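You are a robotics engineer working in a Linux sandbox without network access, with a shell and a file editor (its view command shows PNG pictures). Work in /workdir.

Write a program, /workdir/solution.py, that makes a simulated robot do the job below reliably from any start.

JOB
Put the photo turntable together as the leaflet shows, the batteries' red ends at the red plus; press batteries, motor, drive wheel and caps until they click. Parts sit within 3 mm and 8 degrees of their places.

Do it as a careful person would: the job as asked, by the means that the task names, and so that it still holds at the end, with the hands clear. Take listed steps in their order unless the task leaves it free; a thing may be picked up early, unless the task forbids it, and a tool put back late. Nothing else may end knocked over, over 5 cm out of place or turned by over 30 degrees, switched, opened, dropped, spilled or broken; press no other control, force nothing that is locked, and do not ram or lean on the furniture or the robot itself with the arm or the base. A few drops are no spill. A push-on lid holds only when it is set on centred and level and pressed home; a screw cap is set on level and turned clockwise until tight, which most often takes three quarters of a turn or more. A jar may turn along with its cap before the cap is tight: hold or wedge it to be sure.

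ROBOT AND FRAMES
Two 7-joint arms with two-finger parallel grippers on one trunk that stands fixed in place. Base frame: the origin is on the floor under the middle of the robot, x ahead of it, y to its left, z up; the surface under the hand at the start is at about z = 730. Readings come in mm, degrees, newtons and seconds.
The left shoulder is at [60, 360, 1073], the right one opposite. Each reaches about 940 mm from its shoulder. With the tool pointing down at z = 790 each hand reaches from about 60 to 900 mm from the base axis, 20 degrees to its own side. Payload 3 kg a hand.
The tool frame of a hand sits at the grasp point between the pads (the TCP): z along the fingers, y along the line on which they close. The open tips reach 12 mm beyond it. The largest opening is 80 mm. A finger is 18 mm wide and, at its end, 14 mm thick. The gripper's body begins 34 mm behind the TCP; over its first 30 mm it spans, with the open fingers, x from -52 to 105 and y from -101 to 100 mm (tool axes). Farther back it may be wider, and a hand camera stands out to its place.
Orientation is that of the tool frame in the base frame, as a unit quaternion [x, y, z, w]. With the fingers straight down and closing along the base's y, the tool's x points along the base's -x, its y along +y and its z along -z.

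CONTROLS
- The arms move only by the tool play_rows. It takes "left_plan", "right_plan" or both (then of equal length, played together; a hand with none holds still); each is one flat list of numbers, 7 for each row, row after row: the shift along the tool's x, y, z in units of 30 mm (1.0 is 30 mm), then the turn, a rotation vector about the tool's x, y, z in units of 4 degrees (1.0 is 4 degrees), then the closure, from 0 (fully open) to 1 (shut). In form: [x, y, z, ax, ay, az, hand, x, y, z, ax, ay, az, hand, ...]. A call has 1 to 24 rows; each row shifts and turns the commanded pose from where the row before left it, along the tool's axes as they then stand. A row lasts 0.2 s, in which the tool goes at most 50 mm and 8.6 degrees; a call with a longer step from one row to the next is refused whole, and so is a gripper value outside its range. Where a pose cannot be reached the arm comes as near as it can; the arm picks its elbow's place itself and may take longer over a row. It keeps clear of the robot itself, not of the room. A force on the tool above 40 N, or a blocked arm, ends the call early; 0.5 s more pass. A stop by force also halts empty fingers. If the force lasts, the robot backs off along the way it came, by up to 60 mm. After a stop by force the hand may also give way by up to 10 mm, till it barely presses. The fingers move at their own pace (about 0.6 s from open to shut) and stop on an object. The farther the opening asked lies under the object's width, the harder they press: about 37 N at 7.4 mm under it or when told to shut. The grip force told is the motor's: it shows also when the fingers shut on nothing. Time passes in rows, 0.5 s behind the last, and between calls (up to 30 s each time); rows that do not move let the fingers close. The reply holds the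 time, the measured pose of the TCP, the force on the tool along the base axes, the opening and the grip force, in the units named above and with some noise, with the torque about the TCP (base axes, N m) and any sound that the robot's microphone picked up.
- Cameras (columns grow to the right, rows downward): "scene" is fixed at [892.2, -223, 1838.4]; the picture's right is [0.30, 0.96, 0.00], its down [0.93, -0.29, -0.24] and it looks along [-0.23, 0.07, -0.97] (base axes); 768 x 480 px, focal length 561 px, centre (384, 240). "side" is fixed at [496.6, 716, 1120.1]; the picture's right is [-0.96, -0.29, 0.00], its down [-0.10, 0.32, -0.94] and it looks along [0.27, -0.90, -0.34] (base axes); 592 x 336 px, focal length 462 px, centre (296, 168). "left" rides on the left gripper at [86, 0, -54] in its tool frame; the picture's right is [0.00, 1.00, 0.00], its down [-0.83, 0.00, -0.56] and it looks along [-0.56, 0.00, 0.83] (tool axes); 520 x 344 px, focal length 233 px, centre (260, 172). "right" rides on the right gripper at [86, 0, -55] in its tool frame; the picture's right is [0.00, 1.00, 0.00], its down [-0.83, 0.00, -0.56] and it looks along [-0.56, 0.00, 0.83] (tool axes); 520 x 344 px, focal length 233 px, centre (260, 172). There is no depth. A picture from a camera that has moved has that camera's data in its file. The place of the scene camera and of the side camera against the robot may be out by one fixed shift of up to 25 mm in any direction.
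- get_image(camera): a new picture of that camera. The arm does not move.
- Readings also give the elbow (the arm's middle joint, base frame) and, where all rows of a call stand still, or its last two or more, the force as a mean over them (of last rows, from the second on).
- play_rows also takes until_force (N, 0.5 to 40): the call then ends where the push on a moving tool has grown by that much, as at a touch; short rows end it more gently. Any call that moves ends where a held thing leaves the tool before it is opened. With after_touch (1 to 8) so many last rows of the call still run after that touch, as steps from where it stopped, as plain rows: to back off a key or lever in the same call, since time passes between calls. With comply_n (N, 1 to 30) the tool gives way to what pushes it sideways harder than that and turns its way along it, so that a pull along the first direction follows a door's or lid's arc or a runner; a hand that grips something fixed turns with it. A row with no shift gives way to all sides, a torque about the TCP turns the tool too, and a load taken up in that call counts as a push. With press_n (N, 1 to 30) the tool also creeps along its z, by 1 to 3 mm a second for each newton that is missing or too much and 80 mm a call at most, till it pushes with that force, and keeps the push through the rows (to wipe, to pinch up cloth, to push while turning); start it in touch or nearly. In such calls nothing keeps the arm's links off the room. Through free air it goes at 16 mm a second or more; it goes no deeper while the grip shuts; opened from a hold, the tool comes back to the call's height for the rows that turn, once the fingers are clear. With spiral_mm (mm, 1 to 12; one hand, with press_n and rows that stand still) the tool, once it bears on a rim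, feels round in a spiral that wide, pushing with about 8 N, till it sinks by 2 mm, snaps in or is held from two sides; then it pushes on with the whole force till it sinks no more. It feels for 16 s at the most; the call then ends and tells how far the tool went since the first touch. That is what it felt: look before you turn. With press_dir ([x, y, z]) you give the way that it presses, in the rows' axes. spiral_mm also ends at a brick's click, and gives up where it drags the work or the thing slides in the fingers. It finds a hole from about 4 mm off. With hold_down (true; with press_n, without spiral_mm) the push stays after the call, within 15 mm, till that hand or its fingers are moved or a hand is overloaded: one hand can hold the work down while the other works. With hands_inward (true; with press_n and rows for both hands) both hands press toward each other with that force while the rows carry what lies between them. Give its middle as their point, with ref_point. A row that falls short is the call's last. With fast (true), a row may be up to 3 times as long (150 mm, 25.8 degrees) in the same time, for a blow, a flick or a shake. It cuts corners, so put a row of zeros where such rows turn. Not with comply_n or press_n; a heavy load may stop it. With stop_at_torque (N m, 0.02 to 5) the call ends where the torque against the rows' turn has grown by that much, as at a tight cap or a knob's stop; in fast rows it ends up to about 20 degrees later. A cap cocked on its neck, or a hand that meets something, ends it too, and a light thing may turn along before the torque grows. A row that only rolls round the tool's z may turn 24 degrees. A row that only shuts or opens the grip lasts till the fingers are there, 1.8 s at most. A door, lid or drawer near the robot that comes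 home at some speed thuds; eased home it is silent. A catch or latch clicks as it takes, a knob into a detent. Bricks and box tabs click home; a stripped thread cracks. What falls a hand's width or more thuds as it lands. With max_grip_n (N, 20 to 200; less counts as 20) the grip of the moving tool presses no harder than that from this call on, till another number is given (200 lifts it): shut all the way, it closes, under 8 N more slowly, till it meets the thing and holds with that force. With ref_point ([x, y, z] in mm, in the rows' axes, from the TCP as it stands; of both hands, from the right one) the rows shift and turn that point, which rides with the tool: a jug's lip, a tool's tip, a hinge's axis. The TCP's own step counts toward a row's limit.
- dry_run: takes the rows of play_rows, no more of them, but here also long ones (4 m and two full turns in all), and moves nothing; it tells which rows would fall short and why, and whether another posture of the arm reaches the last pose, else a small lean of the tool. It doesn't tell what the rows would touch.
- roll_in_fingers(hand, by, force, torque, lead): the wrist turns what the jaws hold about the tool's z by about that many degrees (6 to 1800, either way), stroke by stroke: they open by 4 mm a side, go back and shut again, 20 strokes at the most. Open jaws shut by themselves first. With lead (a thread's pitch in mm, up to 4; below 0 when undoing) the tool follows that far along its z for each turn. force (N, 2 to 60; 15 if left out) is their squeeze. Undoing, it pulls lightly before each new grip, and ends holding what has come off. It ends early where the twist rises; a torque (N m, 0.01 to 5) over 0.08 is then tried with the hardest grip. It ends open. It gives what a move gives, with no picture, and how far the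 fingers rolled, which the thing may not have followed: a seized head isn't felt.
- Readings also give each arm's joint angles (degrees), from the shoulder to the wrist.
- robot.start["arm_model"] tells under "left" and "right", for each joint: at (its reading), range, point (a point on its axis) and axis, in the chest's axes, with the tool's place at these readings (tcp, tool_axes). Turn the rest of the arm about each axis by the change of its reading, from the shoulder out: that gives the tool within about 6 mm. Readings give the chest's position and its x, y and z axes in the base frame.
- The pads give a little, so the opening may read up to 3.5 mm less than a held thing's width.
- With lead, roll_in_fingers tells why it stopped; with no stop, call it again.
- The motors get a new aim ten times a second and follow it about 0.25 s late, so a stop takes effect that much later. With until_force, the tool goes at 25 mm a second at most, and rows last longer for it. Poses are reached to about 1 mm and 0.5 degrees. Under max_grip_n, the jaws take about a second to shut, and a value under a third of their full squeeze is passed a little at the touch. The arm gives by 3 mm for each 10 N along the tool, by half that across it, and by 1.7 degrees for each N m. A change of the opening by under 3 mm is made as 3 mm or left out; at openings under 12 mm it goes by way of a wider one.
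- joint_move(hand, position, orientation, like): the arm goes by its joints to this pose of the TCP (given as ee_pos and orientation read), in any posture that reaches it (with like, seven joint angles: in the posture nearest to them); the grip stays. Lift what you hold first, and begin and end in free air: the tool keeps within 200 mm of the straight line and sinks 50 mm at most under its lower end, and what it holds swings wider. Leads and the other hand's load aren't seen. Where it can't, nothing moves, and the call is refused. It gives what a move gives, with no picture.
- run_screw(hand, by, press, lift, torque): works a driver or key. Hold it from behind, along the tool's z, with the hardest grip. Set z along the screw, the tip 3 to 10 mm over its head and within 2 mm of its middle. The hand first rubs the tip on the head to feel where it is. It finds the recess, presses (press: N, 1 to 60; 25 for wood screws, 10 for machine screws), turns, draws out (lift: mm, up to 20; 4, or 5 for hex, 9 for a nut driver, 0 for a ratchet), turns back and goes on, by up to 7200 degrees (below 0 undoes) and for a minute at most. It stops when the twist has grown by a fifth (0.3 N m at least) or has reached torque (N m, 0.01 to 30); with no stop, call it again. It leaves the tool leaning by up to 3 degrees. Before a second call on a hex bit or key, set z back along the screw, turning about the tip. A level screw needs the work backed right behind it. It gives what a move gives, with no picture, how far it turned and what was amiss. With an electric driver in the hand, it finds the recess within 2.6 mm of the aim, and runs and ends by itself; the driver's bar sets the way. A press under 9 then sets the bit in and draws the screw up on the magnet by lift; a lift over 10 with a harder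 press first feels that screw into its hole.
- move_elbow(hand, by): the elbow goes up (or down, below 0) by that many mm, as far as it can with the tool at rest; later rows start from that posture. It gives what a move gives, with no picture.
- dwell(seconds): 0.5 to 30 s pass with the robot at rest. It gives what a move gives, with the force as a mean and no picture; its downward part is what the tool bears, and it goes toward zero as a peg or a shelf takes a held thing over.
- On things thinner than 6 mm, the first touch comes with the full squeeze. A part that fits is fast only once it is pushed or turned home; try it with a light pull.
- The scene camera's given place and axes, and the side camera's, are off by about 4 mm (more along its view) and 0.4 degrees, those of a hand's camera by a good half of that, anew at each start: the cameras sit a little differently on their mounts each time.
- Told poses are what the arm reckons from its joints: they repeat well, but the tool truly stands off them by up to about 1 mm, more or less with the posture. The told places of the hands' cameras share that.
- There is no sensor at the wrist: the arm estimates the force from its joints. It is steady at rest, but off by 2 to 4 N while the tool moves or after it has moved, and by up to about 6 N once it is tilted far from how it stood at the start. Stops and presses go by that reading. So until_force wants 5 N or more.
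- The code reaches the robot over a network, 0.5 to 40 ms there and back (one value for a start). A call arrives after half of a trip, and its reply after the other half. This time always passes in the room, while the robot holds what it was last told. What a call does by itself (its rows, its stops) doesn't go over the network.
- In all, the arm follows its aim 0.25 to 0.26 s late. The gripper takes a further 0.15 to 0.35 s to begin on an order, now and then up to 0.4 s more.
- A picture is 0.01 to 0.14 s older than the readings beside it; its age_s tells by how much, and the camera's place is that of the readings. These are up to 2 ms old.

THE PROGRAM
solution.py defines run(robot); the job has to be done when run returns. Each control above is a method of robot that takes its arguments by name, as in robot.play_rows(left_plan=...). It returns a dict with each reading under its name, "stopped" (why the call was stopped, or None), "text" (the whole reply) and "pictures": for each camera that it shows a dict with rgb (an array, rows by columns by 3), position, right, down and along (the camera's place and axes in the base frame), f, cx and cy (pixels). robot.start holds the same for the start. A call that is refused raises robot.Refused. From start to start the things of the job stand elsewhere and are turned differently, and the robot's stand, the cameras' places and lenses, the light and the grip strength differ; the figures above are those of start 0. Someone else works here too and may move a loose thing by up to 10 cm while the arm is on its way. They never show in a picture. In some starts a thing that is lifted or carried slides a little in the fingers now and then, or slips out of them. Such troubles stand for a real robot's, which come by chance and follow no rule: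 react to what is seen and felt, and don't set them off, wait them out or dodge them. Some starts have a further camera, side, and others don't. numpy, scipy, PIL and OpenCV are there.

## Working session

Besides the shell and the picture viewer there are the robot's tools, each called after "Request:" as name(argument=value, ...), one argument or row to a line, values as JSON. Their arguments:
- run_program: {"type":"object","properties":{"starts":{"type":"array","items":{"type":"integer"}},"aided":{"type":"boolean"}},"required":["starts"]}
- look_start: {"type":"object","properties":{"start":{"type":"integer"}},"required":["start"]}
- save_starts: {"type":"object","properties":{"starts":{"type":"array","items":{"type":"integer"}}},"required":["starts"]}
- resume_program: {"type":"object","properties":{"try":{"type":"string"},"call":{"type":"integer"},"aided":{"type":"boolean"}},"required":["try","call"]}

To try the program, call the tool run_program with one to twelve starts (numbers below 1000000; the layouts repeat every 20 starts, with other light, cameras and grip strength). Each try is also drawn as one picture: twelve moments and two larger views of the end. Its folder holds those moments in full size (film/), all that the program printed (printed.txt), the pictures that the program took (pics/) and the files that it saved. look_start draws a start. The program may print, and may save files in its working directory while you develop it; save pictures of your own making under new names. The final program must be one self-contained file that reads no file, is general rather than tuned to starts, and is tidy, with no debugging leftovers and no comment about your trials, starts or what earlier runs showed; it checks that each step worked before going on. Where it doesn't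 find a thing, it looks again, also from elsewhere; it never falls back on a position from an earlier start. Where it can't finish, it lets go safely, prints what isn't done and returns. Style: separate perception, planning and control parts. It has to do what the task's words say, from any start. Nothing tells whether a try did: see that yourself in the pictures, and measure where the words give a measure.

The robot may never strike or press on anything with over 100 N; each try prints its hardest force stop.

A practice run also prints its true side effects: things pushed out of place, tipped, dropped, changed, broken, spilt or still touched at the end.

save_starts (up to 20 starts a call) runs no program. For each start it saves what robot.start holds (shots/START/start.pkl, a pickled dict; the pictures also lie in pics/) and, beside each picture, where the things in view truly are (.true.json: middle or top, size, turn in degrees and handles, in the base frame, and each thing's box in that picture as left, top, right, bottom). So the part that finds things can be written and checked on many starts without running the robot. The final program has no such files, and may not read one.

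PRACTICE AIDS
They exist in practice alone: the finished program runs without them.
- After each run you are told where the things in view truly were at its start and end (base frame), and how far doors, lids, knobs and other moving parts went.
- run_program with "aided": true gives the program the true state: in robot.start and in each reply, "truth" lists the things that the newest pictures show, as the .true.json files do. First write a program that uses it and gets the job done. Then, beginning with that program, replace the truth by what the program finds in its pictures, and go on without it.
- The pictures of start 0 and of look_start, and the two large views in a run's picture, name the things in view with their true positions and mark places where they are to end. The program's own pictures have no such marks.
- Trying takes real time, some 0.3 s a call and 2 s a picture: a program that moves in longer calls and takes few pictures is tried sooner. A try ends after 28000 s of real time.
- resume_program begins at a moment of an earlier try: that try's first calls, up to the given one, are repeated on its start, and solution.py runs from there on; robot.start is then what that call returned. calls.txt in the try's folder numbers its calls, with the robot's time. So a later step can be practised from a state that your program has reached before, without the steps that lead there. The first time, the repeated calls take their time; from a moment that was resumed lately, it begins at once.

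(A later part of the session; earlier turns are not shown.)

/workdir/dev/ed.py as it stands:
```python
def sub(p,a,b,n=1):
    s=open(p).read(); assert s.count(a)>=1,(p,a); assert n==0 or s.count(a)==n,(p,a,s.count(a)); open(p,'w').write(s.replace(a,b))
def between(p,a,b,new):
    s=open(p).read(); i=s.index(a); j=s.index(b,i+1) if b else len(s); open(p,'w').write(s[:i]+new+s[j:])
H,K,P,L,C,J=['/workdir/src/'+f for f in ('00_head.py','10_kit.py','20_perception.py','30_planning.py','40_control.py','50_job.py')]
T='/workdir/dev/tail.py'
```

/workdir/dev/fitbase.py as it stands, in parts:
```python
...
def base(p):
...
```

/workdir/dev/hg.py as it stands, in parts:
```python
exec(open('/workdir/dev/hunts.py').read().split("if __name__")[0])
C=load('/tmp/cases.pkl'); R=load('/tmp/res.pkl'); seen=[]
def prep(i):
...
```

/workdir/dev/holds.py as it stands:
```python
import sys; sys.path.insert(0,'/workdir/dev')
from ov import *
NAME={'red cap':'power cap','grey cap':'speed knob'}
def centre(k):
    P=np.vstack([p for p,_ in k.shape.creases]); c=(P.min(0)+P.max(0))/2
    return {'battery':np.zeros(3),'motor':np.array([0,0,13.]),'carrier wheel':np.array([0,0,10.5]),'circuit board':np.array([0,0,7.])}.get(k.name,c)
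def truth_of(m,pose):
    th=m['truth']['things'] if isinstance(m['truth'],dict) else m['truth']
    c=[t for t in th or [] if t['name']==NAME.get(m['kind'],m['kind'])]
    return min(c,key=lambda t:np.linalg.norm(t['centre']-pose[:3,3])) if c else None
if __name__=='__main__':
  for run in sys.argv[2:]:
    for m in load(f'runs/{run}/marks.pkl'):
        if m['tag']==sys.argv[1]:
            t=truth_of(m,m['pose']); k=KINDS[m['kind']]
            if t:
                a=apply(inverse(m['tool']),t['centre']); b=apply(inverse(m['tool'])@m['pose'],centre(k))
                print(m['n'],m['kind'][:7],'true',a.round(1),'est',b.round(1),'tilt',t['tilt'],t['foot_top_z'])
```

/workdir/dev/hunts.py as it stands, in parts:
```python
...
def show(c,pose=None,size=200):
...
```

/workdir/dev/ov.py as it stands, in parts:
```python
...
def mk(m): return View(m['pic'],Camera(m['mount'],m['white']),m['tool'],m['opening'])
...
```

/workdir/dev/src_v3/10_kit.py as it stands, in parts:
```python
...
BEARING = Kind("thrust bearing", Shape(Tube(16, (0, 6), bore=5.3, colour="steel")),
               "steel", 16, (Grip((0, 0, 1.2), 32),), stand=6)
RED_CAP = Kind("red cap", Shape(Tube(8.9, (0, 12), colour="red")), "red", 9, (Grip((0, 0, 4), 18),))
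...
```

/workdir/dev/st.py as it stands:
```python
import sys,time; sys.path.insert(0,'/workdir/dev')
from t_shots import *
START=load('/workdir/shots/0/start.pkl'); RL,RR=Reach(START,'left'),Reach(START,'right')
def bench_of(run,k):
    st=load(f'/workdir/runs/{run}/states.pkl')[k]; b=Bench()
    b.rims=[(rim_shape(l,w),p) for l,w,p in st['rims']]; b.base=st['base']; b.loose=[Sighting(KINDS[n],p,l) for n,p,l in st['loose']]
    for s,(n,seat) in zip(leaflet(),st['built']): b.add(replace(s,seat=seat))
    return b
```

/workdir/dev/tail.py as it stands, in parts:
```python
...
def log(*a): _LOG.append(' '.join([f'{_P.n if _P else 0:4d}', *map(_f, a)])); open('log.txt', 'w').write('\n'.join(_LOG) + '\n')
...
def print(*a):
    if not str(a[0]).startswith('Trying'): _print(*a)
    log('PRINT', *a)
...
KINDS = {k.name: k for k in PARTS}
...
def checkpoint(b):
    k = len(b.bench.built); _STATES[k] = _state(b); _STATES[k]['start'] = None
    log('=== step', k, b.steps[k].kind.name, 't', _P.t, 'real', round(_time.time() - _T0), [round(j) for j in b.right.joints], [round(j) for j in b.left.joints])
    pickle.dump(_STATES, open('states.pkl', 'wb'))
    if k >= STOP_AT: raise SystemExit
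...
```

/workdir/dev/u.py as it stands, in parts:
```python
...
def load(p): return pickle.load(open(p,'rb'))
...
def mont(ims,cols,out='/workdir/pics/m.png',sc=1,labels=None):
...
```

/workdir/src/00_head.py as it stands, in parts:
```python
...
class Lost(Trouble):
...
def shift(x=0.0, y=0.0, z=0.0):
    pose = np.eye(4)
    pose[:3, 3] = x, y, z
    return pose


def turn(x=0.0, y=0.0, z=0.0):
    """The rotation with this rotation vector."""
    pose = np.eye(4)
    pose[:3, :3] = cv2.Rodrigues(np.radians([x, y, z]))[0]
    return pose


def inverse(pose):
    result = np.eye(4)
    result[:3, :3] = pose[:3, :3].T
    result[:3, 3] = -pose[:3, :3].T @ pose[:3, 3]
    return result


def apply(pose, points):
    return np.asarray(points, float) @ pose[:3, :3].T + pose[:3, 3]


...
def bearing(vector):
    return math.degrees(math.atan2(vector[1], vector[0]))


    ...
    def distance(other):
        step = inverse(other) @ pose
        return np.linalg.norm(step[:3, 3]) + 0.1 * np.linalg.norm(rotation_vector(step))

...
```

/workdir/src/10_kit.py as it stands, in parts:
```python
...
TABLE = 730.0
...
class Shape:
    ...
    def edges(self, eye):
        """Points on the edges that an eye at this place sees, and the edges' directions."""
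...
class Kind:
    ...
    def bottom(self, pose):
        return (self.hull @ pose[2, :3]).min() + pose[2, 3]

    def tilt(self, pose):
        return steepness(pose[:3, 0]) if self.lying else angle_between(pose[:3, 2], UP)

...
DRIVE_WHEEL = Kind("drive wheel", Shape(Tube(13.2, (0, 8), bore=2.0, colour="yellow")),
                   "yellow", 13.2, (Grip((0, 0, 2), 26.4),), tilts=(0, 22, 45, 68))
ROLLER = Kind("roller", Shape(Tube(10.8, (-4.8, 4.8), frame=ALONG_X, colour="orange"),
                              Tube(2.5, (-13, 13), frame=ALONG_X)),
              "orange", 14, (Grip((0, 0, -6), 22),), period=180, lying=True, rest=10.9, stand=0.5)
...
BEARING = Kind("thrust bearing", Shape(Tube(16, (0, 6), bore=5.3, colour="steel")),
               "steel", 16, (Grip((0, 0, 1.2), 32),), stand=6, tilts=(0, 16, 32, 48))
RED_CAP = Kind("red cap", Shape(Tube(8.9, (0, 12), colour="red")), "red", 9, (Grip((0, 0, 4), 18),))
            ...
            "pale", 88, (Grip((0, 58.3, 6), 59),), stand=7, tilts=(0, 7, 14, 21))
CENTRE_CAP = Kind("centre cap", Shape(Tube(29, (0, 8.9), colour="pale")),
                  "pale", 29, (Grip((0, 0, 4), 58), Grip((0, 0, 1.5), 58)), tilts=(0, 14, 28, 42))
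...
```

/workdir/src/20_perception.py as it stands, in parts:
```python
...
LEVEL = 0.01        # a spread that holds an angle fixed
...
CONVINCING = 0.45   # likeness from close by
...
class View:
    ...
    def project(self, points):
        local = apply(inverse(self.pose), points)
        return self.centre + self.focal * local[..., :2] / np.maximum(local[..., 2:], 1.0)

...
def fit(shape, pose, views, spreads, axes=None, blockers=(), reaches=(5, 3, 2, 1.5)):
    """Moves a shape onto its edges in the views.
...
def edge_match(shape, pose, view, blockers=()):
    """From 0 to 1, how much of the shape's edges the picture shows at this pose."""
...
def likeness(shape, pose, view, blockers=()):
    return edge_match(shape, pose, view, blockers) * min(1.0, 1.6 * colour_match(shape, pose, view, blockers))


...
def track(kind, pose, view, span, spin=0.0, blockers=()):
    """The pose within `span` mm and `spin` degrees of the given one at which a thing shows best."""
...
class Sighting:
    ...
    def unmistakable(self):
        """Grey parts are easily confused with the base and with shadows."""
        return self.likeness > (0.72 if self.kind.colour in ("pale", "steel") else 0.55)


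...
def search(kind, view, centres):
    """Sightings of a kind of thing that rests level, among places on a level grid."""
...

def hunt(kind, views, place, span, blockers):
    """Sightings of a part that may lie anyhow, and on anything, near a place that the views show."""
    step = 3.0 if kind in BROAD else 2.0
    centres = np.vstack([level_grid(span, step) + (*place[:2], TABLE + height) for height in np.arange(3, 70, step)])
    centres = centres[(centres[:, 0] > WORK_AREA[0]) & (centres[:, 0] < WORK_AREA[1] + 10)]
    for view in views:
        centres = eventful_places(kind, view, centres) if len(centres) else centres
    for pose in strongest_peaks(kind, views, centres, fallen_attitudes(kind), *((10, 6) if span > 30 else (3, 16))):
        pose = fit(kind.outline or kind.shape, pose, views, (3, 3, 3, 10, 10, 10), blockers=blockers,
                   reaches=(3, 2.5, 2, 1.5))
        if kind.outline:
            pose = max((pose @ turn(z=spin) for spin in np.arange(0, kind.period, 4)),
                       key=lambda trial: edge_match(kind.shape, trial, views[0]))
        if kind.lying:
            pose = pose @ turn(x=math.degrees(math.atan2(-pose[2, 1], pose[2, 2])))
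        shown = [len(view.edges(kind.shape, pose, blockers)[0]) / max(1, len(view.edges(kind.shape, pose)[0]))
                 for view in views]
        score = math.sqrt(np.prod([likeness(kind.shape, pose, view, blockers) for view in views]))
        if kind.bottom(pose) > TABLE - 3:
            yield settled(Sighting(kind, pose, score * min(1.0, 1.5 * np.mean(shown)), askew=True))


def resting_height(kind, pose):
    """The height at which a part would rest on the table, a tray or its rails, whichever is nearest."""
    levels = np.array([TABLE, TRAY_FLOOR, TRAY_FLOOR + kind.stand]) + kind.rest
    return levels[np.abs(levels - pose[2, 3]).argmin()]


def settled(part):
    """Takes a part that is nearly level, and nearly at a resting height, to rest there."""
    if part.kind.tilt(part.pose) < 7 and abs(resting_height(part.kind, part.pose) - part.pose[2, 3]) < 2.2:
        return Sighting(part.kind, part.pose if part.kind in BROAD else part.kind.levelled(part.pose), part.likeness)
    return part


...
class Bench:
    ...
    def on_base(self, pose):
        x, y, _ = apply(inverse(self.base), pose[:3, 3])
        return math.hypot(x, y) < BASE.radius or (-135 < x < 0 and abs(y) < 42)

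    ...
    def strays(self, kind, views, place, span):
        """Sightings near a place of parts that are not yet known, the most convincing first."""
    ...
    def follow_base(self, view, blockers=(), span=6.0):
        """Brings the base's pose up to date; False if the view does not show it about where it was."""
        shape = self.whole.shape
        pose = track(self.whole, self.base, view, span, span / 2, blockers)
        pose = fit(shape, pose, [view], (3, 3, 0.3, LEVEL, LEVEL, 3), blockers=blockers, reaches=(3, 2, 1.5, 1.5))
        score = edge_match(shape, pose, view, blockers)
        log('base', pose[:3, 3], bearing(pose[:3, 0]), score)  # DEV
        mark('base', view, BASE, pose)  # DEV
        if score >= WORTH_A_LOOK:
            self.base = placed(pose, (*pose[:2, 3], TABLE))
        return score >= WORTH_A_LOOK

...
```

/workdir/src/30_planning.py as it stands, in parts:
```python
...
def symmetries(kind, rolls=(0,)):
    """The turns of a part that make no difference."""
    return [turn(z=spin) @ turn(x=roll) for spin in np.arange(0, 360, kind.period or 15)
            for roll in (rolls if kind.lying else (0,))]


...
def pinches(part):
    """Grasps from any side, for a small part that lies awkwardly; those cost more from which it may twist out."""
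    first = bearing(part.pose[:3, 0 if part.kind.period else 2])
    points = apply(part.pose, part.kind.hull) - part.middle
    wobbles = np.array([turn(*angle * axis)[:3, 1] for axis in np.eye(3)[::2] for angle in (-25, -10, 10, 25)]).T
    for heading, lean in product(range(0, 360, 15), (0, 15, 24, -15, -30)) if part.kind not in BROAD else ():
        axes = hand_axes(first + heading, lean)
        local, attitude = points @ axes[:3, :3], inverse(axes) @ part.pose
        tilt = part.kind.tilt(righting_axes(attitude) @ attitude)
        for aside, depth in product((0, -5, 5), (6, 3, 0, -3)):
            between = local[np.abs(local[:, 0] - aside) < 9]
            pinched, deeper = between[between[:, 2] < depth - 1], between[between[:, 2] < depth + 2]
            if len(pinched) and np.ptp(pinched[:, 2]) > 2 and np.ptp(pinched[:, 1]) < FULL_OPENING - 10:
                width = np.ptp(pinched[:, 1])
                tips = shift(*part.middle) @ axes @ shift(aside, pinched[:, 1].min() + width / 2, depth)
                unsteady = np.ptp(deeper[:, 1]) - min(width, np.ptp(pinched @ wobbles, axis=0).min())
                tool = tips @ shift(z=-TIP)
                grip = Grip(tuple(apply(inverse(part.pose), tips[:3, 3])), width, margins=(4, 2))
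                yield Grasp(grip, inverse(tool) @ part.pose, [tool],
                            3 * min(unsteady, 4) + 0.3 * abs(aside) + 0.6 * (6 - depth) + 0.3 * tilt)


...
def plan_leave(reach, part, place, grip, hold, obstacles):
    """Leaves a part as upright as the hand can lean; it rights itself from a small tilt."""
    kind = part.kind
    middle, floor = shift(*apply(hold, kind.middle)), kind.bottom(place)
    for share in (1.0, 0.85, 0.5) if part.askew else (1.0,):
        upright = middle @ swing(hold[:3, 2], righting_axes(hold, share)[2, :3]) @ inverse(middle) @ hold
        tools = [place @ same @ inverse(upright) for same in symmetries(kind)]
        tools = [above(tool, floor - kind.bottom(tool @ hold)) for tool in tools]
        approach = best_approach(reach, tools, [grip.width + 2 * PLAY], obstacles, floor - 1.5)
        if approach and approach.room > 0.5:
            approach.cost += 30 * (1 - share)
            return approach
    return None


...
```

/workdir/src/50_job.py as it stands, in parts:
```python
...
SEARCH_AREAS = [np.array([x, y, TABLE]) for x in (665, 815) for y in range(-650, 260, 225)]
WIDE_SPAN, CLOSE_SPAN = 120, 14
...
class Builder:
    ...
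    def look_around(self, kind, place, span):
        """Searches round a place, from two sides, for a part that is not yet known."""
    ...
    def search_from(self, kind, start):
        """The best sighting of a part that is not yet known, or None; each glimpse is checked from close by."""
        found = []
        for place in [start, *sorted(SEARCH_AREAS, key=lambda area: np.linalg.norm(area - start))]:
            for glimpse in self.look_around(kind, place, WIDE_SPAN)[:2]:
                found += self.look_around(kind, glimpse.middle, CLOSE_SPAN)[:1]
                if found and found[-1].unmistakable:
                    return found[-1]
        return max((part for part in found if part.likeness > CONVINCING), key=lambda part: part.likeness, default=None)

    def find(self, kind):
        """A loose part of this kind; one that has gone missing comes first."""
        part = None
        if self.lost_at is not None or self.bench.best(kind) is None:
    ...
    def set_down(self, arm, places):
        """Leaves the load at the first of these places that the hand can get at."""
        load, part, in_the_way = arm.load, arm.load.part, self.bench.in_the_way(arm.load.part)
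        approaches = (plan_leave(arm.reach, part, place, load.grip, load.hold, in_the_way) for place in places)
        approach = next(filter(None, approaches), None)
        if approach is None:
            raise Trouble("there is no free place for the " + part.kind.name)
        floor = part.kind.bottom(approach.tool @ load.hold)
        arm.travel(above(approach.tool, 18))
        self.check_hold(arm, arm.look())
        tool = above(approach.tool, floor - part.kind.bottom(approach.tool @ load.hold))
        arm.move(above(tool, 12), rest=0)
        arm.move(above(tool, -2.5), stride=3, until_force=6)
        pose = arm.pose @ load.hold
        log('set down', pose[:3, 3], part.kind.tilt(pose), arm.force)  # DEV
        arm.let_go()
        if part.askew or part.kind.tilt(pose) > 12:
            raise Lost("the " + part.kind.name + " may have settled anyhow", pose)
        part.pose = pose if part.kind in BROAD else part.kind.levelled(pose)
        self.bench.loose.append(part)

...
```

```bash
cd /workdir && F='home_in|base \[|held|at grasp|free z|closed|leave|probe|down|press|placed|touch'; echo 303; grep -A14 "INJECT" runs/024_start303/log.txt | grep -Ev "$F" | cut -c1-200 | head -10; echo 307; grep -A400 "INJECT" runs/024_start307/log.txt | grep -Ev "$F" | cut -c1-170 | head -60
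```

```text
303
 101 INJECT battery 0.18 [680.20 -161.50 829.80]
 101 PRINT Trying again, as the battery was dropped
 106 strays 120 ()
 110 strays 120 (([776.40 -198.49 763.65] 20 0.42))
 114 strays 14 ()
 118 strays 120 ()
 124 strays 120 ()
 128 strays 120 ()
 133 strays 120 ()
 137 strays 120 ()
307
 122 INJECT motor 0.10 [747.30 -239.30 776.00]
 122 PRINT Trying again, as the motor was dropped
 125    > heard: thud
 128 strays 120 (([748.36 -235.09 729.56] 0 0.58) ([805.33 -143.16 764.04] 140 0.46) ([640.70 -240.73 753.81] 91 0.45))
 132 strays 14 (([741.61 -236.14 752.59] 145 0.45) ([735.27 -231.50 750.51] 67 0.37) ([745.36 -245.24 754.81] 113 0.35))
 136 strays 14 (([823.57 -136.60 774.70] 116 0.31) ([800.87 -150.66 749.91] 143 0.30))
 140 strays 120 (([745.00 -235.12 753.93] 143 0.64) ([921.96 -315.15 779.54] 59 0.48) ([942.93 -321.44 779.11] 107 0.47))
 144 strays 14 (([741.76 -231.54 738.13] 41 0.45) ([751.94 -245.47 749.92] 60 0.36) ([743.19 -235.90 750.40] 147 0.35))
 148 strays 14 (([929.72 -288.18 794.93] 87 0.36) ([922.96 -327.95 775.75] 63 0.35) ([914.03 -319.33 809.41] 146 0.33))
 152 strays 120 (([743.76 -240.15 752.22] 149 0.61) ([751.46 -240.07 743.22] 59 0.45) ([789.47 -158.17 780.27] 140 0.39))
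 156 strays 14 (([742.76 -240.24 752.89] 146 0.54) ([748.22 -232.66 745.68] 98 0.37) ([738.30 -238.73 758.96] 116 0.36))
 160 strays 14 (([743.36 -235.91 750.26] 149 0.42) ([741.52 -239.29 747.16] 117 0.39) ([740.61 -238.08 754.29] 120 0.37))
 164 strays 120 (([701.84 -422.48 745.50] 86 0.53) ([711.74 -406.73 741.14] 93 0.50) ([737.74 -430.31 756.83] 139 0.44))
 168 strays 14 (([702.25 -423.63 745.21] 90 0.48) ([703.86 -422.19 741.34] 25 0.36) ([724.66 -417.87 752.40] 113 0.34))
 172 strays 14 (([701.86 -423.77 745.89] 90 0.46) ([704.92 -422.74 782.18] 145 0.34) ([702.42 -421.23 741.40] 25 0.32))
 176 strays 120 (([732.76 -429.70 756.14] 144 0.57) ([702.34 -423.49 745.41] 89 0.54) ([727.50 -427.58 759.15] 115 0.45))
 180 strays 14 (([743.53 -421.00 743.59] 52 0.43) ([746.16 -419.34 734.19] 30 0.37) ([737.27 -430.17 749.14] 48 0.31))
 184 strays 14 (([702.23 -423.74 745.62] 90 0.50) ([716.07 -428.59 742.59] 67 0.34) ([708.91 -415.36 763.65] 112 0.33))
 190 strays 120 (([908.15 83.90 754.29] 118 0.50) ([925.21 -19.59 803.60] 110 0.39) ([696.35 -25.74 770.80] 159 0.38))
 194 strays 14 (([881.15 95.21 737.42] 46 0.62) ([888.72 89.12 752.69] 134 0.53) ([906.71 90.70 764.87] 134 0.38))
 199 strays 14 (([919.32 -31.38 739.59] 45 0.46) ([925.31 -18.56 797.37] 110 0.42) ([919.50 -16.02 764.34] 45 0.42))
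 204 strays 120 (([670.36 -25.18 777.18] 119 0.38) ([696.25 -35.91 740.53] 43 0.37) ([694.03 -22.67 756.44] 111 0.37))
 209 strays 14 (([697.27 -34.34 743.30] 36 0.34) ([698.45 -30.56 741.07] 71 0.32) ([674.94 -30.84 755.41] 18 0.31))
 213 strays 14 (([701.02 -33.87 741.78] 70 0.34))
 217 strays 120 (([893.20 -538.80 756.51] 42 0.58) ([802.80 -595.73 755.45] 115 0.54) ([880.76 -542.99 767.45] 41 0.50))
 221 strays 14 ()
 225 strays 14 (([800.02 -596.54 759.69] 110 0.40) ([798.86 -591.68 757.56] 115 0.38) ([791.26 -613.98 758.47] 67 0.34))
 229 strays 120 (([746.71 -623.92 737.93] 51 0.46) ([646.99 -648.09 755.71] 90 0.42) ([646.09 -641.79 750.95] 154 0.38))
 233 strays 14 ()
 237 strays 14 (([655.15 -633.88 787.30] 85 0.37) ([646.16 -645.34 754.64] 94 0.37))
 242 strays 120 (([809.31 179.38 782.51] 145 0.44) ([818.92 163.01 767.16] 137 0.42) ([804.35 155.08 757.94] 115 0.42))
 246 strays 14 (([813.77 171.13 764.43] 138 0.38) ([802.99 173.39 766.92] 93 0.36) ([811.84 163.83 768.98] 114 0.35))
 250 strays 14 (([808.81 167.92 766.08] 157 0.37) ([815.89 164.96 764.38] 109 0.35) ([810.98 168.62 764.04] 141 0.32))
 254 strays 120 (([795.42 177.93 790.33] 146 0.41) ([788.47 246.72 738.70] 65 0.37) ([748.71 168.43 804.80] 104 0.35))
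 258 strays 14 (([809.06 159.03 765.43] 118 0.45) ([793.23 160.04 775.59] 115 0.34) ([808.99 192.84 796.28] 112 0.33))
 262 strays 14 (([786.17 216.56 756.05] 107 0.34))
 264 no way 12
 264 PRINT Trying again, as the fingers cannot get at the motor
 268 strays 120 (([913.06 1.13 793.61] 59 0.62) ([917.20 -1.35 786.77] 59 0.57) ([912.46 24.64 794.69] 59 0.51))
 273 strays 14 (([920.51 2.45 737.48] 44 0.48) ([940.70 -4.66 762.11] 73 0.41) ([917.87 -10.37 764.44] 44 0.40))
 277 strays 14 (([919.97 1.55 737.77] 43 0.48) ([941.18 -4.44 760.27] 73 0.39) ([919.01 -23.02 777.27] 102 0.38))
 282 strays 120 (([908.43 83.33 752.16] 117 0.49) ([704.02 -38.22 784.62] 63 0.37) ([889.69 103.83 765.16] 60 0.34))
 286 strays 14 (([880.78 95.04 737.32] 46 0.63) ([893.26 92.16 751.16] 134 0.51) ([897.81 96.86 750.16] 47 0.37))
 291 strays 14 ()
 296 strays 120 (([804.07 155.69 758.80] 114 0.45) ([806.77 176.70 777.50] 142 0.44) ([818.40 163.70 768.49] 137 0.44))
 300 strays 14 (([807.50 166.49 771.21] 145 0.32) ([809.68 141.07 754.13] 139 0.32) ([808.84 147.76 750.85] 120 0.31))
 304 strays 14 (([805.77 167.43 770.11] 156 0.36) ([805.86 174.14 771.89] 109 0.32) ([805.22 164.92 769.46] 65 0.31))
 308 strays 120 (([694.62 -21.56 757.25] 117 0.39) ([663.83 -27.16 769.42] 88 0.39) ([668.30 -20.98 782.13] 113 0.36))
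 313 strays 14 (([699.21 -33.52 739.81] 37 0.34) ([675.04 -32.65 756.29] 15 0.31) ([688.32 -35.03 756.37] 114 0.30))
 317 strays 14 (([699.71 -34.55 740.36] 41 0.38) ([674.93 -30.38 755.25] 18 0.35) ([703.81 -37.82 758.04] 84 0.30))
 322 strays 120 (([800.63 173.67 772.22] 52 0.41) ([778.71 167.89 780.75] 39 0.40) ([748.90 192.82 753.08] 139 0.39))
 326 strays 14 (([805.54 169.32 770.91] 150 0.37) ([772.54 157.16 807.34] 137 0.35) ([809.72 192.76 796.25] 113 0.34))
 330 strays 14 (([804.76 167.44 770.29] 149 0.34) ([771.62 153.38 807.12] 138 0.31) ([784.00 154.53 787.40] 117 0.31))
 331 unwind right (-117.00 20.70 103.30 137.80 -26.30 50.60 4.60)
 336 strays 120 (([745.46 -235.39 752.36] 148 0.67) ([942.46 -319.80 778.98] 115 0.48) ([911.78 -103.60 796.22] 89 0.47))
 340 strays 14 (([745.28 -239.72 751.00] 146 0.47) ([735.12 -236.62 762.31] 147 0.39) ([748.58 -241.83 750.90] 121 0.38))
 344 strays 14 (([922.69 -293.03 789.49] 70 0.39) ([923.08 -328.55 776.53] 64 0.36) ([920.49 -329.94 758.61] 44 0.33))
 348 strays 120 (([744.07 -240.73 752.83] 148 0.50) ([788.00 -115.83 765.65] 43 0.42) ([736.03 -235.52 753.83] 109 0.42))
 352 strays 14 (([747.11 -240.91 750.60] 148 0.40) ([748.12 -242.71 753.98] 139 0.39) ([744.64 -244.78 757.61] 114 0.38))
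 356 strays 14 ()
```

```bash
cd /workdir && cat > dev/cl.py <<'E'
# cl.py RUN n... : show the close/hunt pairs whose second picture is call n
exec(open('/workdir/dev/hunts.py').read().split("if __name__")[0])
def pair(run,n):
    M=[m for m in load(f'/workdir/runs/{run}/marks.pkl') if m['tag'] in('hunt','close','observe')]
    i=max(j for j,m in enumerate(M) if m['n']<=n); return M[i-1],M[i]
if __name__=='__main__':
  ims=[];lab=[]
  for a in sys.argv[1:]:
    if 'start' in a: run=a; continue
    x,y=pair(run,int(a)); k=KINDS[x['kind']]
    ims+=show(dict(a=x,b=y,true=dict(centre=apply(y['pose'],k.middle))),y['pose'],220); lab+=[a,x['tag']]
  mont(ims,6,labels=lab)
E
python3 dev/cl.py 024_start307 128 132 140 164 168 194
```

```text
(no output)
```

View /workdir/pics/m.png

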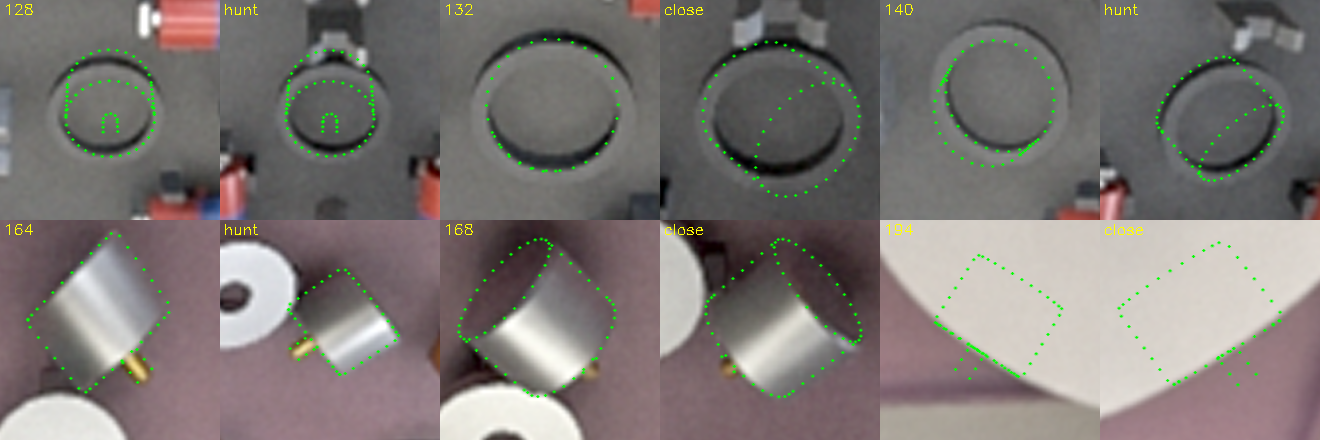

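```bash
cd /workdir && cat > dev/rl.py <<'E'
# rl.py RUN STEP : condensed recovery log
import sys,re
L=open(f'/workdir/runs/{sys.argv[1]}/log.txt').read().split('\n')
st=[i for i,l in enumerate(L) if '=== step' in l]+[len(L)]
for k in sys.argv[2:]:
  a=next(i for i in st if f'=== step {k} ' in L[i]); b=st[st.index(a)+1]; skip=0
  for l in L[a:b]:
    if re.search(r'home_in|base \[|held \[|at grasp|free z|leave \(|probe|down \[|press|touch|heard: snap',l) and 'set down' not in l: continue
    l=re.sub(r'(-?\d{2,})\.\d+',r'\1',l); l=re.sub(r'-?0\.00','0',l).replace('PRINT Trying again, as the','>>')
    if 'strays' in l:
        if l.endswith('()'): skip+=1; continue
        l=re.sub(r'(\([^()]*\) \([^()]*\)) \([^()]*\)\)$',r'\1)',l)
    print((f'({skip} empty) ' if skip else '')+l[:130]); skip=0
E
python3 dev/rl.py 024_start306 4 8 10 | cut -c1-110 | awk '!/strays/ || NR%1==0' | head -120
```

```text
 150 === step 4 drive wheel t 221 real 243 (-2 54 24 83 -25 49 -60) (5 -7 -13 141 -2 46 -7)
 152 observe drive wheel [804 -424 737] [0 0 0] 0.83
 152 take building_grasps (0 [0 0 0]) 26 38 14 3.15
 155 observe drive wheel [805 -423 735] [0 0 0] 0.87
 159 closed 25 42
 163 INJECT drive wheel 0.04 [745 -234 789]
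 163 >> drive wheel was dropped
 169 strays 120 (([730 -233 761] 71 0.48) ([732 -229 752] 55 0.38))
 173 strays 14 (([729 -230 755] 74 0.48) ([722 -245 758] 65 0.32))
 177 strays 14 (([728 -226 749] 49 0.40) ([724 -244 755] 65 0.35))
 181 strays 120 (([724 -229 761] 75 0.46) ([733 -231 750] 65 0.37))
 185 strays 14 (([728 -226 748] 48 0.42) ([723 -230 756] 24 0.37))
 189 strays 14 (([729 -230 755] 74 0.46) ([736 -231 748] 76 0.41))
 193 strays 120 (([726 -230 753] 80 0.59) ([724 -225 746] 47 0.39))
 197 strays 14 (([729 -230 754] 73 0.49) ([720 -238 748] 72 0.36))
 201 strays 14 (([733 -230 749] 48 0.39) ([720 -228 758] 16 0.32))
 205 strays 120 (([741 -356 747] 20 0.41))
(1 empty)  213 strays 120 (([738 -358 751] 13 0.35) ([735 -367 759] 24 0.32))
 217 strays 14 (([737 -357 751] 12 0.34))
 221 strays 14 (([743 -356 753] 65 0.35))
(6 empty)  252 spot right [800 -362 735] [0 0 0]
 254 observe drive wheel [731 -231 754] [-93 17 133] 0.53
 254 take pinches (-20 [-8.27 -22 0]) 26 34 -0.25 31
 257 observe drive wheel [731 -231 754] [-94 17 133] 0.21
 257 >> drive wheel is not where it was
 263 strays 120 (([723 -229 755] 62 0.37) ([729 -243 755] 66 0.34))
 267 strays 14 (([728 -225 748] 50 0.37) ([722 -228 758] 61 0.32))
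 271 strays 14 (([721 -237 744] 72 0.37) ([731 -230 753] 62 0.35))
 275 strays 120 (([726 -230 753] 78 0.49) ([727 -224 743] 48 0.39))
 279 strays 14 (([725 -228 754] 86 0.48) ([723 -242 757] 71 0.32))
 283 strays 14 (([731 -231 754] 64 0.35))
 287 strays 120 (([724 -229 761] 75 0.43))
 291 strays 14 (([729 -230 754] 74 0.41))
 295 strays 120 (([738 -359 748] 6 0.44) ([746 -352 745] 43 0.31))
 299 strays 14 (([736 -362 753] 11 0.34))
 303 strays 14 (([740 -360 748] 37 0.36))
 307 strays 120 (([737 -357 750] 12 0.37))
 311 strays 14 (([741 -362 749] 14 0.35))
(6 empty)  341 spot right [634 -108 730] [0 0 0]
 344 observe drive wheel [725 -228 754] [17 87 -18] 0.69
 344 take pinches (157 [-11 -27 0]) 26 30 1.05 38
 347 observe drive wheel [725 -228 754] [17 89 -18] 0.73
 351 closed 24 41
 356 set down [629 -108 741] 73 [-0.70 0.80 1.10]
 358 >> drive wheel may have settled anyhow
 365 strays 120 (([633 -107 740] 88 0.65) ([631 -115 753] 56 0.32))
 365 unwind right (-41 54 72 109 -59 64 -34)
 371 strays 14 (([644 -105 740] 70 0.40))
 375 strays 14 (([645 -105 739] 70 0.39))
 379 strays 120 (([646 -104 741] 73 0.45) ([635 -112 749] 68 0.38))
 383 strays 14 (([644 -105 740] 69 0.41))
 387 strays 14 (([641 -106 742] 89 0.76) ([641 -105 730] 0 0.31))
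 389 spot right [700 31 735] [0 0 0]
 391 observe drive wheel [642 -105 742] [-125 -8.47 125] 0.85
 391 take pinches (2.34 [0.98 -23 0]) 26 34 4.74 17
 394 observe drive wheel [642 -106 742] [-125 -9.30 126] 0.79
 398 closed 23 42
 404 set down [697 31 741] 27 [0.70 1.50 0.60]
 406 >> drive wheel may have settled anyhow
 413 strays 120 (([695 31 736] 0 0.87))
 417 strays 14 (([696 30 734] 0 0.96))
 420 observe drive wheel [693 31 736] [0 0 -117] 0.91
 420 take building_grasps (2.92 [0 0 0]) 26 38 8.82 3.39
 423 observe drive wheel [694 31 735] [0 0 2.92] 0.90
 427 closed 23 41
 440 placed [0.40 -0.38 0.02] [0 -0.09 0] 0.87
 501 === step 8 roller t 823 real 863 (-4 57 30 80 -32 51 -56) (-45 -8 36 141 7 46 -14)
 503 observe roller [668 -508 742] [0 0 89] 0.63
 503 take building_grasps (89 [0 0 0]) 22 34 5.68 4.20
 506 observe roller [668 -510 745] [0 0 89] 0.63
 510 closed 20 41
 515 INJECT roller 0.79 [692 -436 829]
 515 >> roller was dropped
 520 strays 120 (([787 -462 745] 44 0.46) ([661 -558 747] 65 0.32))
 524 strays 14 (([787 -461 746] 45 0.52) ([787 -456 740] 49 0.36))
(1 empty)  532 strays 120 (([787 -463 746] 47 0.44))
 536 strays 14 (([787 -461 746] 44 0.49) ([788 -455 739] 0 0.42))
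 540 strays 120 (([787 -461 747] 85 0.45))
 544 strays 14 (([787 -461 746] 44 0.51) ([788 -455 739] 0 0.42))
(1 empty)  552 strays 120 (([736 -134 770] 47 0.31) ([753 -127 752] 55 0.31))
(8 empty)  588 spot right [824 -428 745] [0 0 0]
 590 observe roller [788 -461 746] [-62 7.23 154] 0.54
 590 take pinches (90 [-15 -0.08 0]) 22 30 5.89 16
 593 observe roller [788 -460 746] [-66 8.58 150] 0.59
 597 closed 20 42
 603 set down [823 -428 747] 26 [0.50 -0.10 -0.30]
 605 >> roller may have settled anyhow
 611 strays 120 (([824 -429 747] 51 0.69))
 615 strays 14 (([825 -429 746] 48 0.75))
 617 spot right [824 -383 745] [0 0 0]
 620 observe roller [825 -428 746] [-0.70 45 1.68] 0.51
 620 take moving_grasps (-178 [-0.01 0.65 0]) 22 34 14 34
 623 observe roller [825 -428 746] [-69 -0.72 -165] 0.68
 627 closed 21 41
 632 set down [824 -384 745] 22 [0 0.30 0.20]
 634 >> roller may have settled anyhow
 641 strays 120 (([819 -384 742] 0 0.45))
 645 strays 14 (([818 -384 745] 0 0.52))
 649 strays 120 (([820 -384 743] 0 0.45))
 653 strays 14 (([818 -383 745] 0 0.55))
 655 observe roller [820 -383 742] [0 0 3.44] 0.57
 655 take building_grasps (3.44 [0 0 0]) 22 34 19 3.27
 658 observe roller [817 -383 745] [0 0 2.33] 0.55
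 662 closed 21 42
 673 placed [0.26 -0.78 0] [0 -0.03 -1.88] 0.61
 694 === step 10 roller t 1154 real 1234 (-3 44 22 101 -24 40 62) (-56 -10 47 141 10 46 -16)
 696 observe roller [663 -561 741] [0 0 89] 0.64
 696 take building_grasps (89 [0 0 0]) 22 29 3.84 5.09
 699 observe roller [663 -564 745] [0 0 89] 0.64
 703 closed 20 42
 708 INJECT roller 0.44 [680 -294 830]
 708 >> roller was dropped
 713 strays 120 (([747 -341 745] 46 0.66) ([683 -172 765] 17 0.36))
 717 strays 14 (([747 -340 745] 47 0.69) ([736 -355 750] 55 0.32))
 719 spot right [803 -364 745] [0 0 0]
 721 observe roller [747 -340 745] [-4.93 46 11] 0.74
 721 take pinches (87 [-14 0.61 0]) 22 30 2.76 17
 724 observe roller [747 -340 745] [-4.76 45 11] 0.68
 728 closed 20 42
 733 set down [803 -363 746] 27 [0.90 0.40 0.60]
```

```bash
cd /workdir && python3 dev/rl.py 024_start308 11 | head -50; grep -A75 "=== step 15" runs/024_start301/log.txt | grep -v home_in | cut -c1-150 | head -44
```

```text
 421 === step 11 brass bush t 636 real 703 (-26 47 34 103 -38 42 -1) (-5 -7 -4 141 0 46 -8)
 423 observe brass bush [705 -419 734] [0 0 0] 0.88
 423 take building_grasps (0 [0 -4.00 0]) 22 34 7.89 5.80
 426 observe brass bush [705 -419 735] [0 0 0] 0.91
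 430 closed 21 39
 435 INJECT brass bush 0.57 [740 -306 830]
 435 >> brass bush was dropped
 440 strays 120 (([665 -416 744] 91 0.69) ([643 -406 749] 78 0.39))
 444 strays 14 (([665 -416 744] 88 0.80) ([647 -406 740] 46 0.44))
 446 spot right [716 -431 735] [0 0 0]
 448 observe brass bush [665 -417 744] [-75 63 69] 0.75
 448 take pinches (-84 [0 0 0]) 21 29 8.74 20
 451 observe brass bush [665 -417 744] [-75 63 70] 0.81
 454 >> fingers met something beside the brass bush
 460 strays 120 (([665 -415 743] 87 0.70) ([644 -405 745] 65 0.42))
 464 strays 14 (([663 -394 745] 92 0.76) ([645 -407 754] 95 0.41))
 466 spot right [720 -431 735] [0 0 0]
 468 observe brass bush [663 -394 745] [70 65 -58] 0.86
 468 take pinches (5.57 [-1.46 14 0]) 21 29 4.56 32
 471 observe brass bush [663 -394 745] [69 65 -58] 0.87
 475 closed 21 40
 480 set down [719 -421 745] 75 [-0.30 -1.10 2.20]
 482 >> brass bush may have settled anyhow
 488 strays 120 (([718 -442 744] 89 0.74) ([704 -432 747] 62 0.46))
 492 strays 14 (([718 -442 744] 88 0.78) ([704 -432 746] 63 0.42))
 494 spot right [766 -466 735] [0 0 0]
 496 observe brass bush [718 -442 744] [-68 71 79] 0.63
 496 take pinches (94 [-29 -2.52 0]) 21 29 14 18
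 499 observe brass bush [718 -442 744] [-68 72 78] 0.77
 503 closed 19 39
 509 set down [758 -467 741] 43 [1.00 0.10 3.90]
 511 >> brass bush may have settled anyhow
 517 strays 120 (([789 -464 745] 92 0.77) ([784 -484 745] 75 0.38))
 521 strays 14 (([789 -464 745] 91 0.85) ([780 -482 747] 68 0.31))
 523 spot right [830 -446 735] [0 0 0]
 525 observe brass bush [788 -464 745] [126 13 -124] 0.88
 525 take pinches (7.33 [1.91 -14 0]) 21 29 6.64 16
 528 observe brass bush [788 -464 744] [125 13 -125] 0.86
 532 closed 19 39
 538 set down [825 -444 740] 30 [-0.10 -0.50 5.50]
 540 >> brass bush may have settled anyhow
 547 strays 120 (([823 -443 735] 0 0.87) ([826 -424 744] 62 0.30))
 551 strays 14 (([823 -443 735] 0 0.89))
 553 observe brass bush [824 -443 734] [0 0 11] 0.92
 553 take building_grasps (-3.89 [-0.27 -3.99 0]) 22 34 22 5.94
 556 observe brass bush [823 -443 735] [0 0 -3.89] 0.89
 560 closed 21 40
 571 placed [0.17 -0.32 0] [0.02 -0.10 0] 0.85
 378 === step 15 carrier wheel t 496.90 real 543 (7 37 10 113 -12 30 25) (5 -7 -14 141 -2 45 -7)
 380 observe carrier wheel [810.91 -581.37 735.18] [-0.02 0.05 -8.02] 0.77
 380 take building_grasps (-8.02 [-0.01 0.05 0.00]) 58 65.00 26.84 3.23
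 383    free z -0.03
 383 observe carrier wheel [810.95 -581.39 734.99] [0.03 -0.02 -8.01] 0.75
 386    at grasp [-0.01 -0.08 -0.29]
 387 closed 58.50 44.00
 388 leave (0.16 [0.09 -0.10 0.00]) 1.17
 391    held [-0.03 -0.05 0.16] 0.76 | slid 0.16 0.02 0.76
 391 base [748.81 -203.93 729.90] 3.34 0.34
 395 probe 0 0 [0.85 0.53 18.24] entry 18 [-4.10 1.30 3.70]
 398 probe 0.70 0 [0.95 0.67 17.94] entry 18 [-1.80 0.90 4.20]
 401 probe -0.70 0 [1.16 -0.20 17.13] entry 18 [0.30 -1.20 3.30]
 404 probe 0 0.60 [0.69 -0.17 18.04] entry 18 [-3.10 -2.10 5.90]
 407 probe 0 -0.60 [0.82 0.53 18.14] entry 18 [-3.20 -0.30 6.00]
 410 probe 1.40 0 [0.75 0.71 18.04] entry 18 [-3.00 -0.20 3.40]
 413 probe -1.40 0 [1.06 -0.14 16.63] entry 18 [2.20 -1.90 2.60]
 416 probe 0.70 0.60 [0.89 0.27 18.14] entry 18 [-0.80 0.50 3.40]
 419 probe -0.70 -0.60 [1.32 0.20 16.74] entry 18 [-0.80 2.00 3.20]
 420 PRINT Trying again, as the carrier wheel did not go in
 424    held [-0.06 0.02 -0.01] 0.74 | slid -0.01 -0.24 0.74
 426 set down [811.21 -581.61 735.03] 0.46 [-1.50 0.40 3.60]
 430 observe carrier wheel [811.24 -581.69 735.16] [0.00 -0.10 -7.88] 0.77
 430 take building_grasps (-7.88 [-0.00 -0.10 0.00]) 58 65.00 26.55 3.30
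 433    free z 0.00
 433 observe carrier wheel [811.42 -581.74 735.00] [0.05 -0.05 -7.91] 0.72
 436    at grasp [0.03 -0.33 -0.20]
 437 closed 58.50 43.90
 438 leave (3.34 [-0.18 0.13 0.00]) 1.27
 441    held [-0.11 -0.07 -0.33] 0.74 | slid -0.33 -0.01 0.74
 441 base [752.90 -204.13 730.07] -0.05 0.69
 445 probe 0 0 [0.05 -0.05 13.64] entry 18 [-2.00 0.00 0.60]
 446 down [-0.05 -0.25 0.14] [-2.40 -0.70 0.50] False
 449 placed [-0.08 -0.24 -0.00] [0.01 0.06 -0.02] 0.73
 449 === step 16 platter ring t 582.00 real 655 (8 48 6 86 -7 46 16) (5 -7 -14 141 -2 45 -7)
 453 spot left [717.86 -5.41 735.00] [0.00 0.00 0.00]
 455 observe platter ring [824.01 148.62 742.02] [-0.14 -0.08 0.00] 0.97
 455 take moving_grasps (0.00 [-0.14 -0.08 0.00]) 59 71 6.77 2.99
 458    free z 0.11
 458 observe platter ring [823.97 148.65 742.01] [-0.09 -0.15 -0.00] 0.95
 461    at grasp [0.28 0.23 -0.02]
 462 closed 58.10 44.40
 465    held [-0.06 -0.30 -0.48] 0.88 | slid -0.49 0.40 0.88
 467    ! touch
```

```bash
cd /workdir && cat > /tmp/e.py <<'E'
exec(open('/workdir/dev/ed.py').read())
sub(P,'''        pose = track(self.whole, self.base, view, span, span / 2, blockers)
        pose = fit(shape, pose, [view], (3, 3, 0.3, LEVEL, LEVEL, 3), blockers=blockers, reaches=(3, 2, 1.5, 1.5))
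        score = edge_match(shape, pose, view, blockers)
''','''        poses = [fit(shape, start, [view], (3, 3, 0.3, LEVEL, LEVEL, 3), blockers=blockers, reaches=(3, 2, 1.5, 1.5))
                 for start in (self.base, track(self.whole, self.base, view, span, span / 2, blockers))]
        scores = [edge_match(shape, pose, view, blockers) for pose in poses]
        pose, score = poses[np.argmax(scores)], max(scores)
''')
sub(P,"log('base', pose[:3, 3], bearing(pose[:3, 0]), score)","log('base', pose[:3, 3], bearing(pose[:3, 0]), scores)")
between(P,'''        shown = [len(view.edges(kind.shape, pose, blockers)''','''def resting_height''','''        shown = [len(view.edges(kind.shape, pose, blockers)[0]) / len(kind.shape.edges(apply(inverse(pose), view.eye))[0])
                 for view in views]
        score = math.sqrt(np.prod([likeness(kind.shape, pose, view, blockers) for view in views]))
        score *= min(1.0, 1.6 * np.mean(shown)) * plausibility(kind, pose, blockers)
        yield settled(Sighting(kind, pose, score, askew=True))


''')
sub(P,'''def hunt(kind''','''def plausibility(kind, pose, obstacles):
    """From 0 to 1; it falls where a part would reach into other things, or hang in the air."""
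    points, height = apply(pose, kind.hull), kind.bottom(pose) - TABLE
    clearance = min(shape.distance(apply(inverse(other), points)) for shape, other in obstacles)
    sunk, afloat = -min(height, clearance), min(height - 10, clearance)
    return float(np.clip(min((5 - sunk) / 3, (8 - afloat) / 4), 0, 1))


def hunt(kind''')
sub(P,'else 0.55)','else 0.55 if self.kind is not ROLLER else 0.48)')
sub(K,", tilts=(0, 22, 45, 68))",")")
sub(K,"stand=6, tilts=(0, 16, 32, 48))","stand=6)")
sub(J,'''        found = []
        for place in [start, *sorted(SEARCH_AREAS, key=lambda area: np.linalg.norm(area - start))]:
            for glimpse in self.look_around(kind, place, WIDE_SPAN)[:2]:
                found += self.look_around(kind, glimpse.middle, CLOSE_SPAN)[:1]
                if found and found[-1].unmistakable:
                    return found[-1]
        return max((part for part in found if part.likeness > CONVINCING), key=lambda part: part.likeness, default=None)
''','''        found = []
        for place in [start, *sorted(SEARCH_AREAS, key=lambda area: np.linalg.norm(area - start))]:
            if found and np.linalg.norm((place - start)[:2]) > 200:
                break
            for glimpse in self.look_around(kind, place, WIDE_SPAN)[:2]:
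                found += [part for part in self.look_around(kind, glimpse.middle, CLOSE_SPAN)[:1]
                          if part.likeness > CONVINCING]
                if found and found[-1].unmistakable:
                    return found[-1]
        return max(found, key=lambda part: part.likeness, default=None)
''')
sub(L,"+ 0.3 * tilt)","+ 0.4 * min(tilt, 45) + 0.1 * tilt)")
sub(L,'''        tools = [place @ same @ inverse(upright) for same in symmetries(kind)]
''','''        spins = [turn(z=spin) for spin in range(0, 360, 15)] if part.askew else symmetries(kind)
        tools = [place @ spin @ inverse(upright) for spin in spins]
''')
E
python3 /tmp/e.py; cat > dev/hunts.py <<'E'
exec(open('/workdir/dev/st.py').read())
import glob,pickle,re
from holds import NAME,centre
def things(m): return (m['truth']['things'] if isinstance(m['truth'],dict) else m['truth']) or []
def cases(pat):
    out=[]
    for d in sorted(glob.glob(f'/workdir/runs/{pat}*')):
        run=d.split('/')[-1]; A=load(d+'/marks.pkl'); M=[m for m in A if m['tag'] in('hunt','close')]; seen=[]
        for a,b in zip(M[::2],M[1::2]):
            if a['step']<0: continue
            bench=bench_of(run,a['step']); k=KINDS[a['kind']]; span=120 if a['tag']=='hunt' else 14
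            place=(a['tool']@shift(-0.33*span))[:3,3] if span>30 else apply(a['pose'],k.middle); true=None
            for t in things(a):
                if t['name']!=NAME.get(k.name,k.name): continue
                c=np.array(t['centre'])
                if np.abs(c-place)[:2].max()>span or c[2]<700: continue
                known=[bench.base@s.seat for s in bench.built if s.kind is k]+[p.pose for p in bench.loose if p.kind is k]
                if any(np.linalg.norm(apply(p,centre(k))-c)<7 for p in known): continue
                true=t
            c=np.array(true['centre']) if true else place
            if any(kk is k and np.linalg.norm(cc-c)<(3 if true else 30) and sp==span for kk,cc,sp in seen): continue
            if not true and (span>30 or not any(t['name']==NAME.get(k.name,k.name) for t in things(a)) and k.name in('red cap','grey cap','centre cap')): continue
            seen.append((k,c,span)); out.append(dict(run=run,a=a,b=b,place=place,span=span,true=true))
    return out
def show(c,pose=None,size=200):
    k=KINDS[c['a']['kind']]; ims=[]
    for m in (c['a'],c['b']):
        v=mk(m); ce=np.array(c['true']['centre']); p=v.project(ce); h=max(28,1.5*k.radius*v.focal/np.linalg.norm(ce-v.eye)); s=size/2/h
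        im=cv2.warpAffine(gam(v.raw[0]['rgb'],.7),np.array([[s,0,size/2-s*p[0]+s*.5-.5],[0,s,size/2-s*p[1]+s*.5-.5]]),(size,size),flags=cv2.INTER_CUBIC)
        if pose is not None:
            for q in (v.project(apply(pose,v.edges(k.shape,pose)[0]))-p)*s+size/2: cv2.circle(im,tuple(((q-.5)*8).astype(int)),7,(0,255,0),-1,cv2.LINE_AA,3)
        ims.append(im)
    return ims
def setup(c):
    k=KINDS[c['a']['kind']]; b=bench_of(c['run'],c['a']['step'])
    th=[np.array(t['centre']) for t in things(c['a']) if t['name']==NAME.get(k.name,k.name)]
    b.loose=[p for p in b.loose if p.kind is not k or any(np.linalg.norm(apply(p.pose,centre(k))-x)<7 for x in th)]
    vs=[mk(c['a']),mk(c['b'])]
    if b.on_base(shift(*c['place'])): b.follow_base(vs[0],span=12)
    return k,b,th,vs
def evaluate(c):
    k,b,th,vs=setup(c); ce=np.array(c['true']['centre']) if c['true'] else np.zeros(3)
    t=time.time(); allp=b.strays(k,vs,c['place'],c['span']); t=time.time()-t
    err=lambda p:np.linalg.norm(apply(p.pose,centre(k))-ce); tol=3.5 if c['span']<30 else 10
    good=max((p for p in allp if err(p)<tol),key=lambda p:p.likeness,default=None)
    bad=max((p for p in allp if min([np.linalg.norm(apply(p.pose,centre(k))-x) for x in th]+[99])>=tol),key=lambda p:p.likeness,default=None)
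    return good and (good.pose,good.likeness,err(good)),bad and (bad.pose,bad.likeness,err(bad)),t
if __name__=='__main__':
    if sys.argv[1]=='make':
        C=sum((cases(p) for p in sys.argv[2:]),[]); pickle.dump(C,open('/tmp/cases.pkl','wb')); print(len(C))
    else:
        from multiprocessing import Pool
        C=load('/tmp/cases.pkl'); idx=[int(a) for a in sys.argv[2:]] or range(len(C))
        R=Pool(2).map(evaluate,[C[i] for i in idx],1); pickle.dump(dict(zip(idx,R)),open('/tmp/res.pkl','wb')); ok={}
        for i,(g,b,t) in zip(idx,R):
            c=C[i]; k=KINDS[c['a']['kind']]; gs,bs=g[1] if g else 0,b[1] if b else 0
            if (gs>max(bs+0.05,0.46 if c['span']<30 else 0.33) if c['true'] else bs<0.45) and sys.argv[1]!='all':
                if c['span']<30 and c['true']: ok.setdefault(k.name[:5],[]).append(round(float(gs),2))
                continue
            print(i,c['run'][-3:],k.name,c['span'],np.array(c['true']['centre']).astype(int) if c['true'] else '-',f'good {gs:.2f} t{k.tilt(g[0]) if g else 0:.0f} bad {bs:.2f}',b[0][:3,3].round() if b else '',f'{t:.0f}s')
        print({k:sorted(v) for k,v in ok.items()})
E
python3 dev/hunts.py make 024; timeout 570 python3 dev/hunts.py run
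```

```text
160
62 306 thrust bearing 14 - good 0.00 t0 bad 0.56 [928. -82. 745.] 2s
67 306 thrust bearing 14 - good 0.00 t0 bad 0.57 [927. -54. 745.] 2s
72 306 thrust bearing 14 - good 0.00 t0 bad 0.51 [837. 140. 763.] 3s
92 307 motor 14 - good 0.00 t0 bad 0.46 [919.   4. 739.] 3s
{'batte': [0.83, 0.89, 0.91], 'circu': [0.79, 0.8, 0.83], 'rolle': [0.52, 0.54, 0.55, 0.57, 0.58, 0.59, 0.59, 0.59, 0.6, 0.6, 0.6, 0.61, 0.62, 0.62, 0.62, 0.63, 0.64, 0.65, 0.67, 0.67, 0.67, 0.69, 0.72, 0.75, 0.76], 'carri': [0.67, 0.7, 0.75, 0.76], 'platt': [0.93, 0.94, 0.96], 'motor': [0.48, 0.74, 0.74, 0.75], 'drive': [0.57, 0.85, 0.93, 0.96], 'thrus': [0.65, 0.68, 0.78, 0.81, 0.9], 'brass': [0.77, 0.77, 0.78, 0.8, 0.82, 0.85, 0.89, 0.92]}
```

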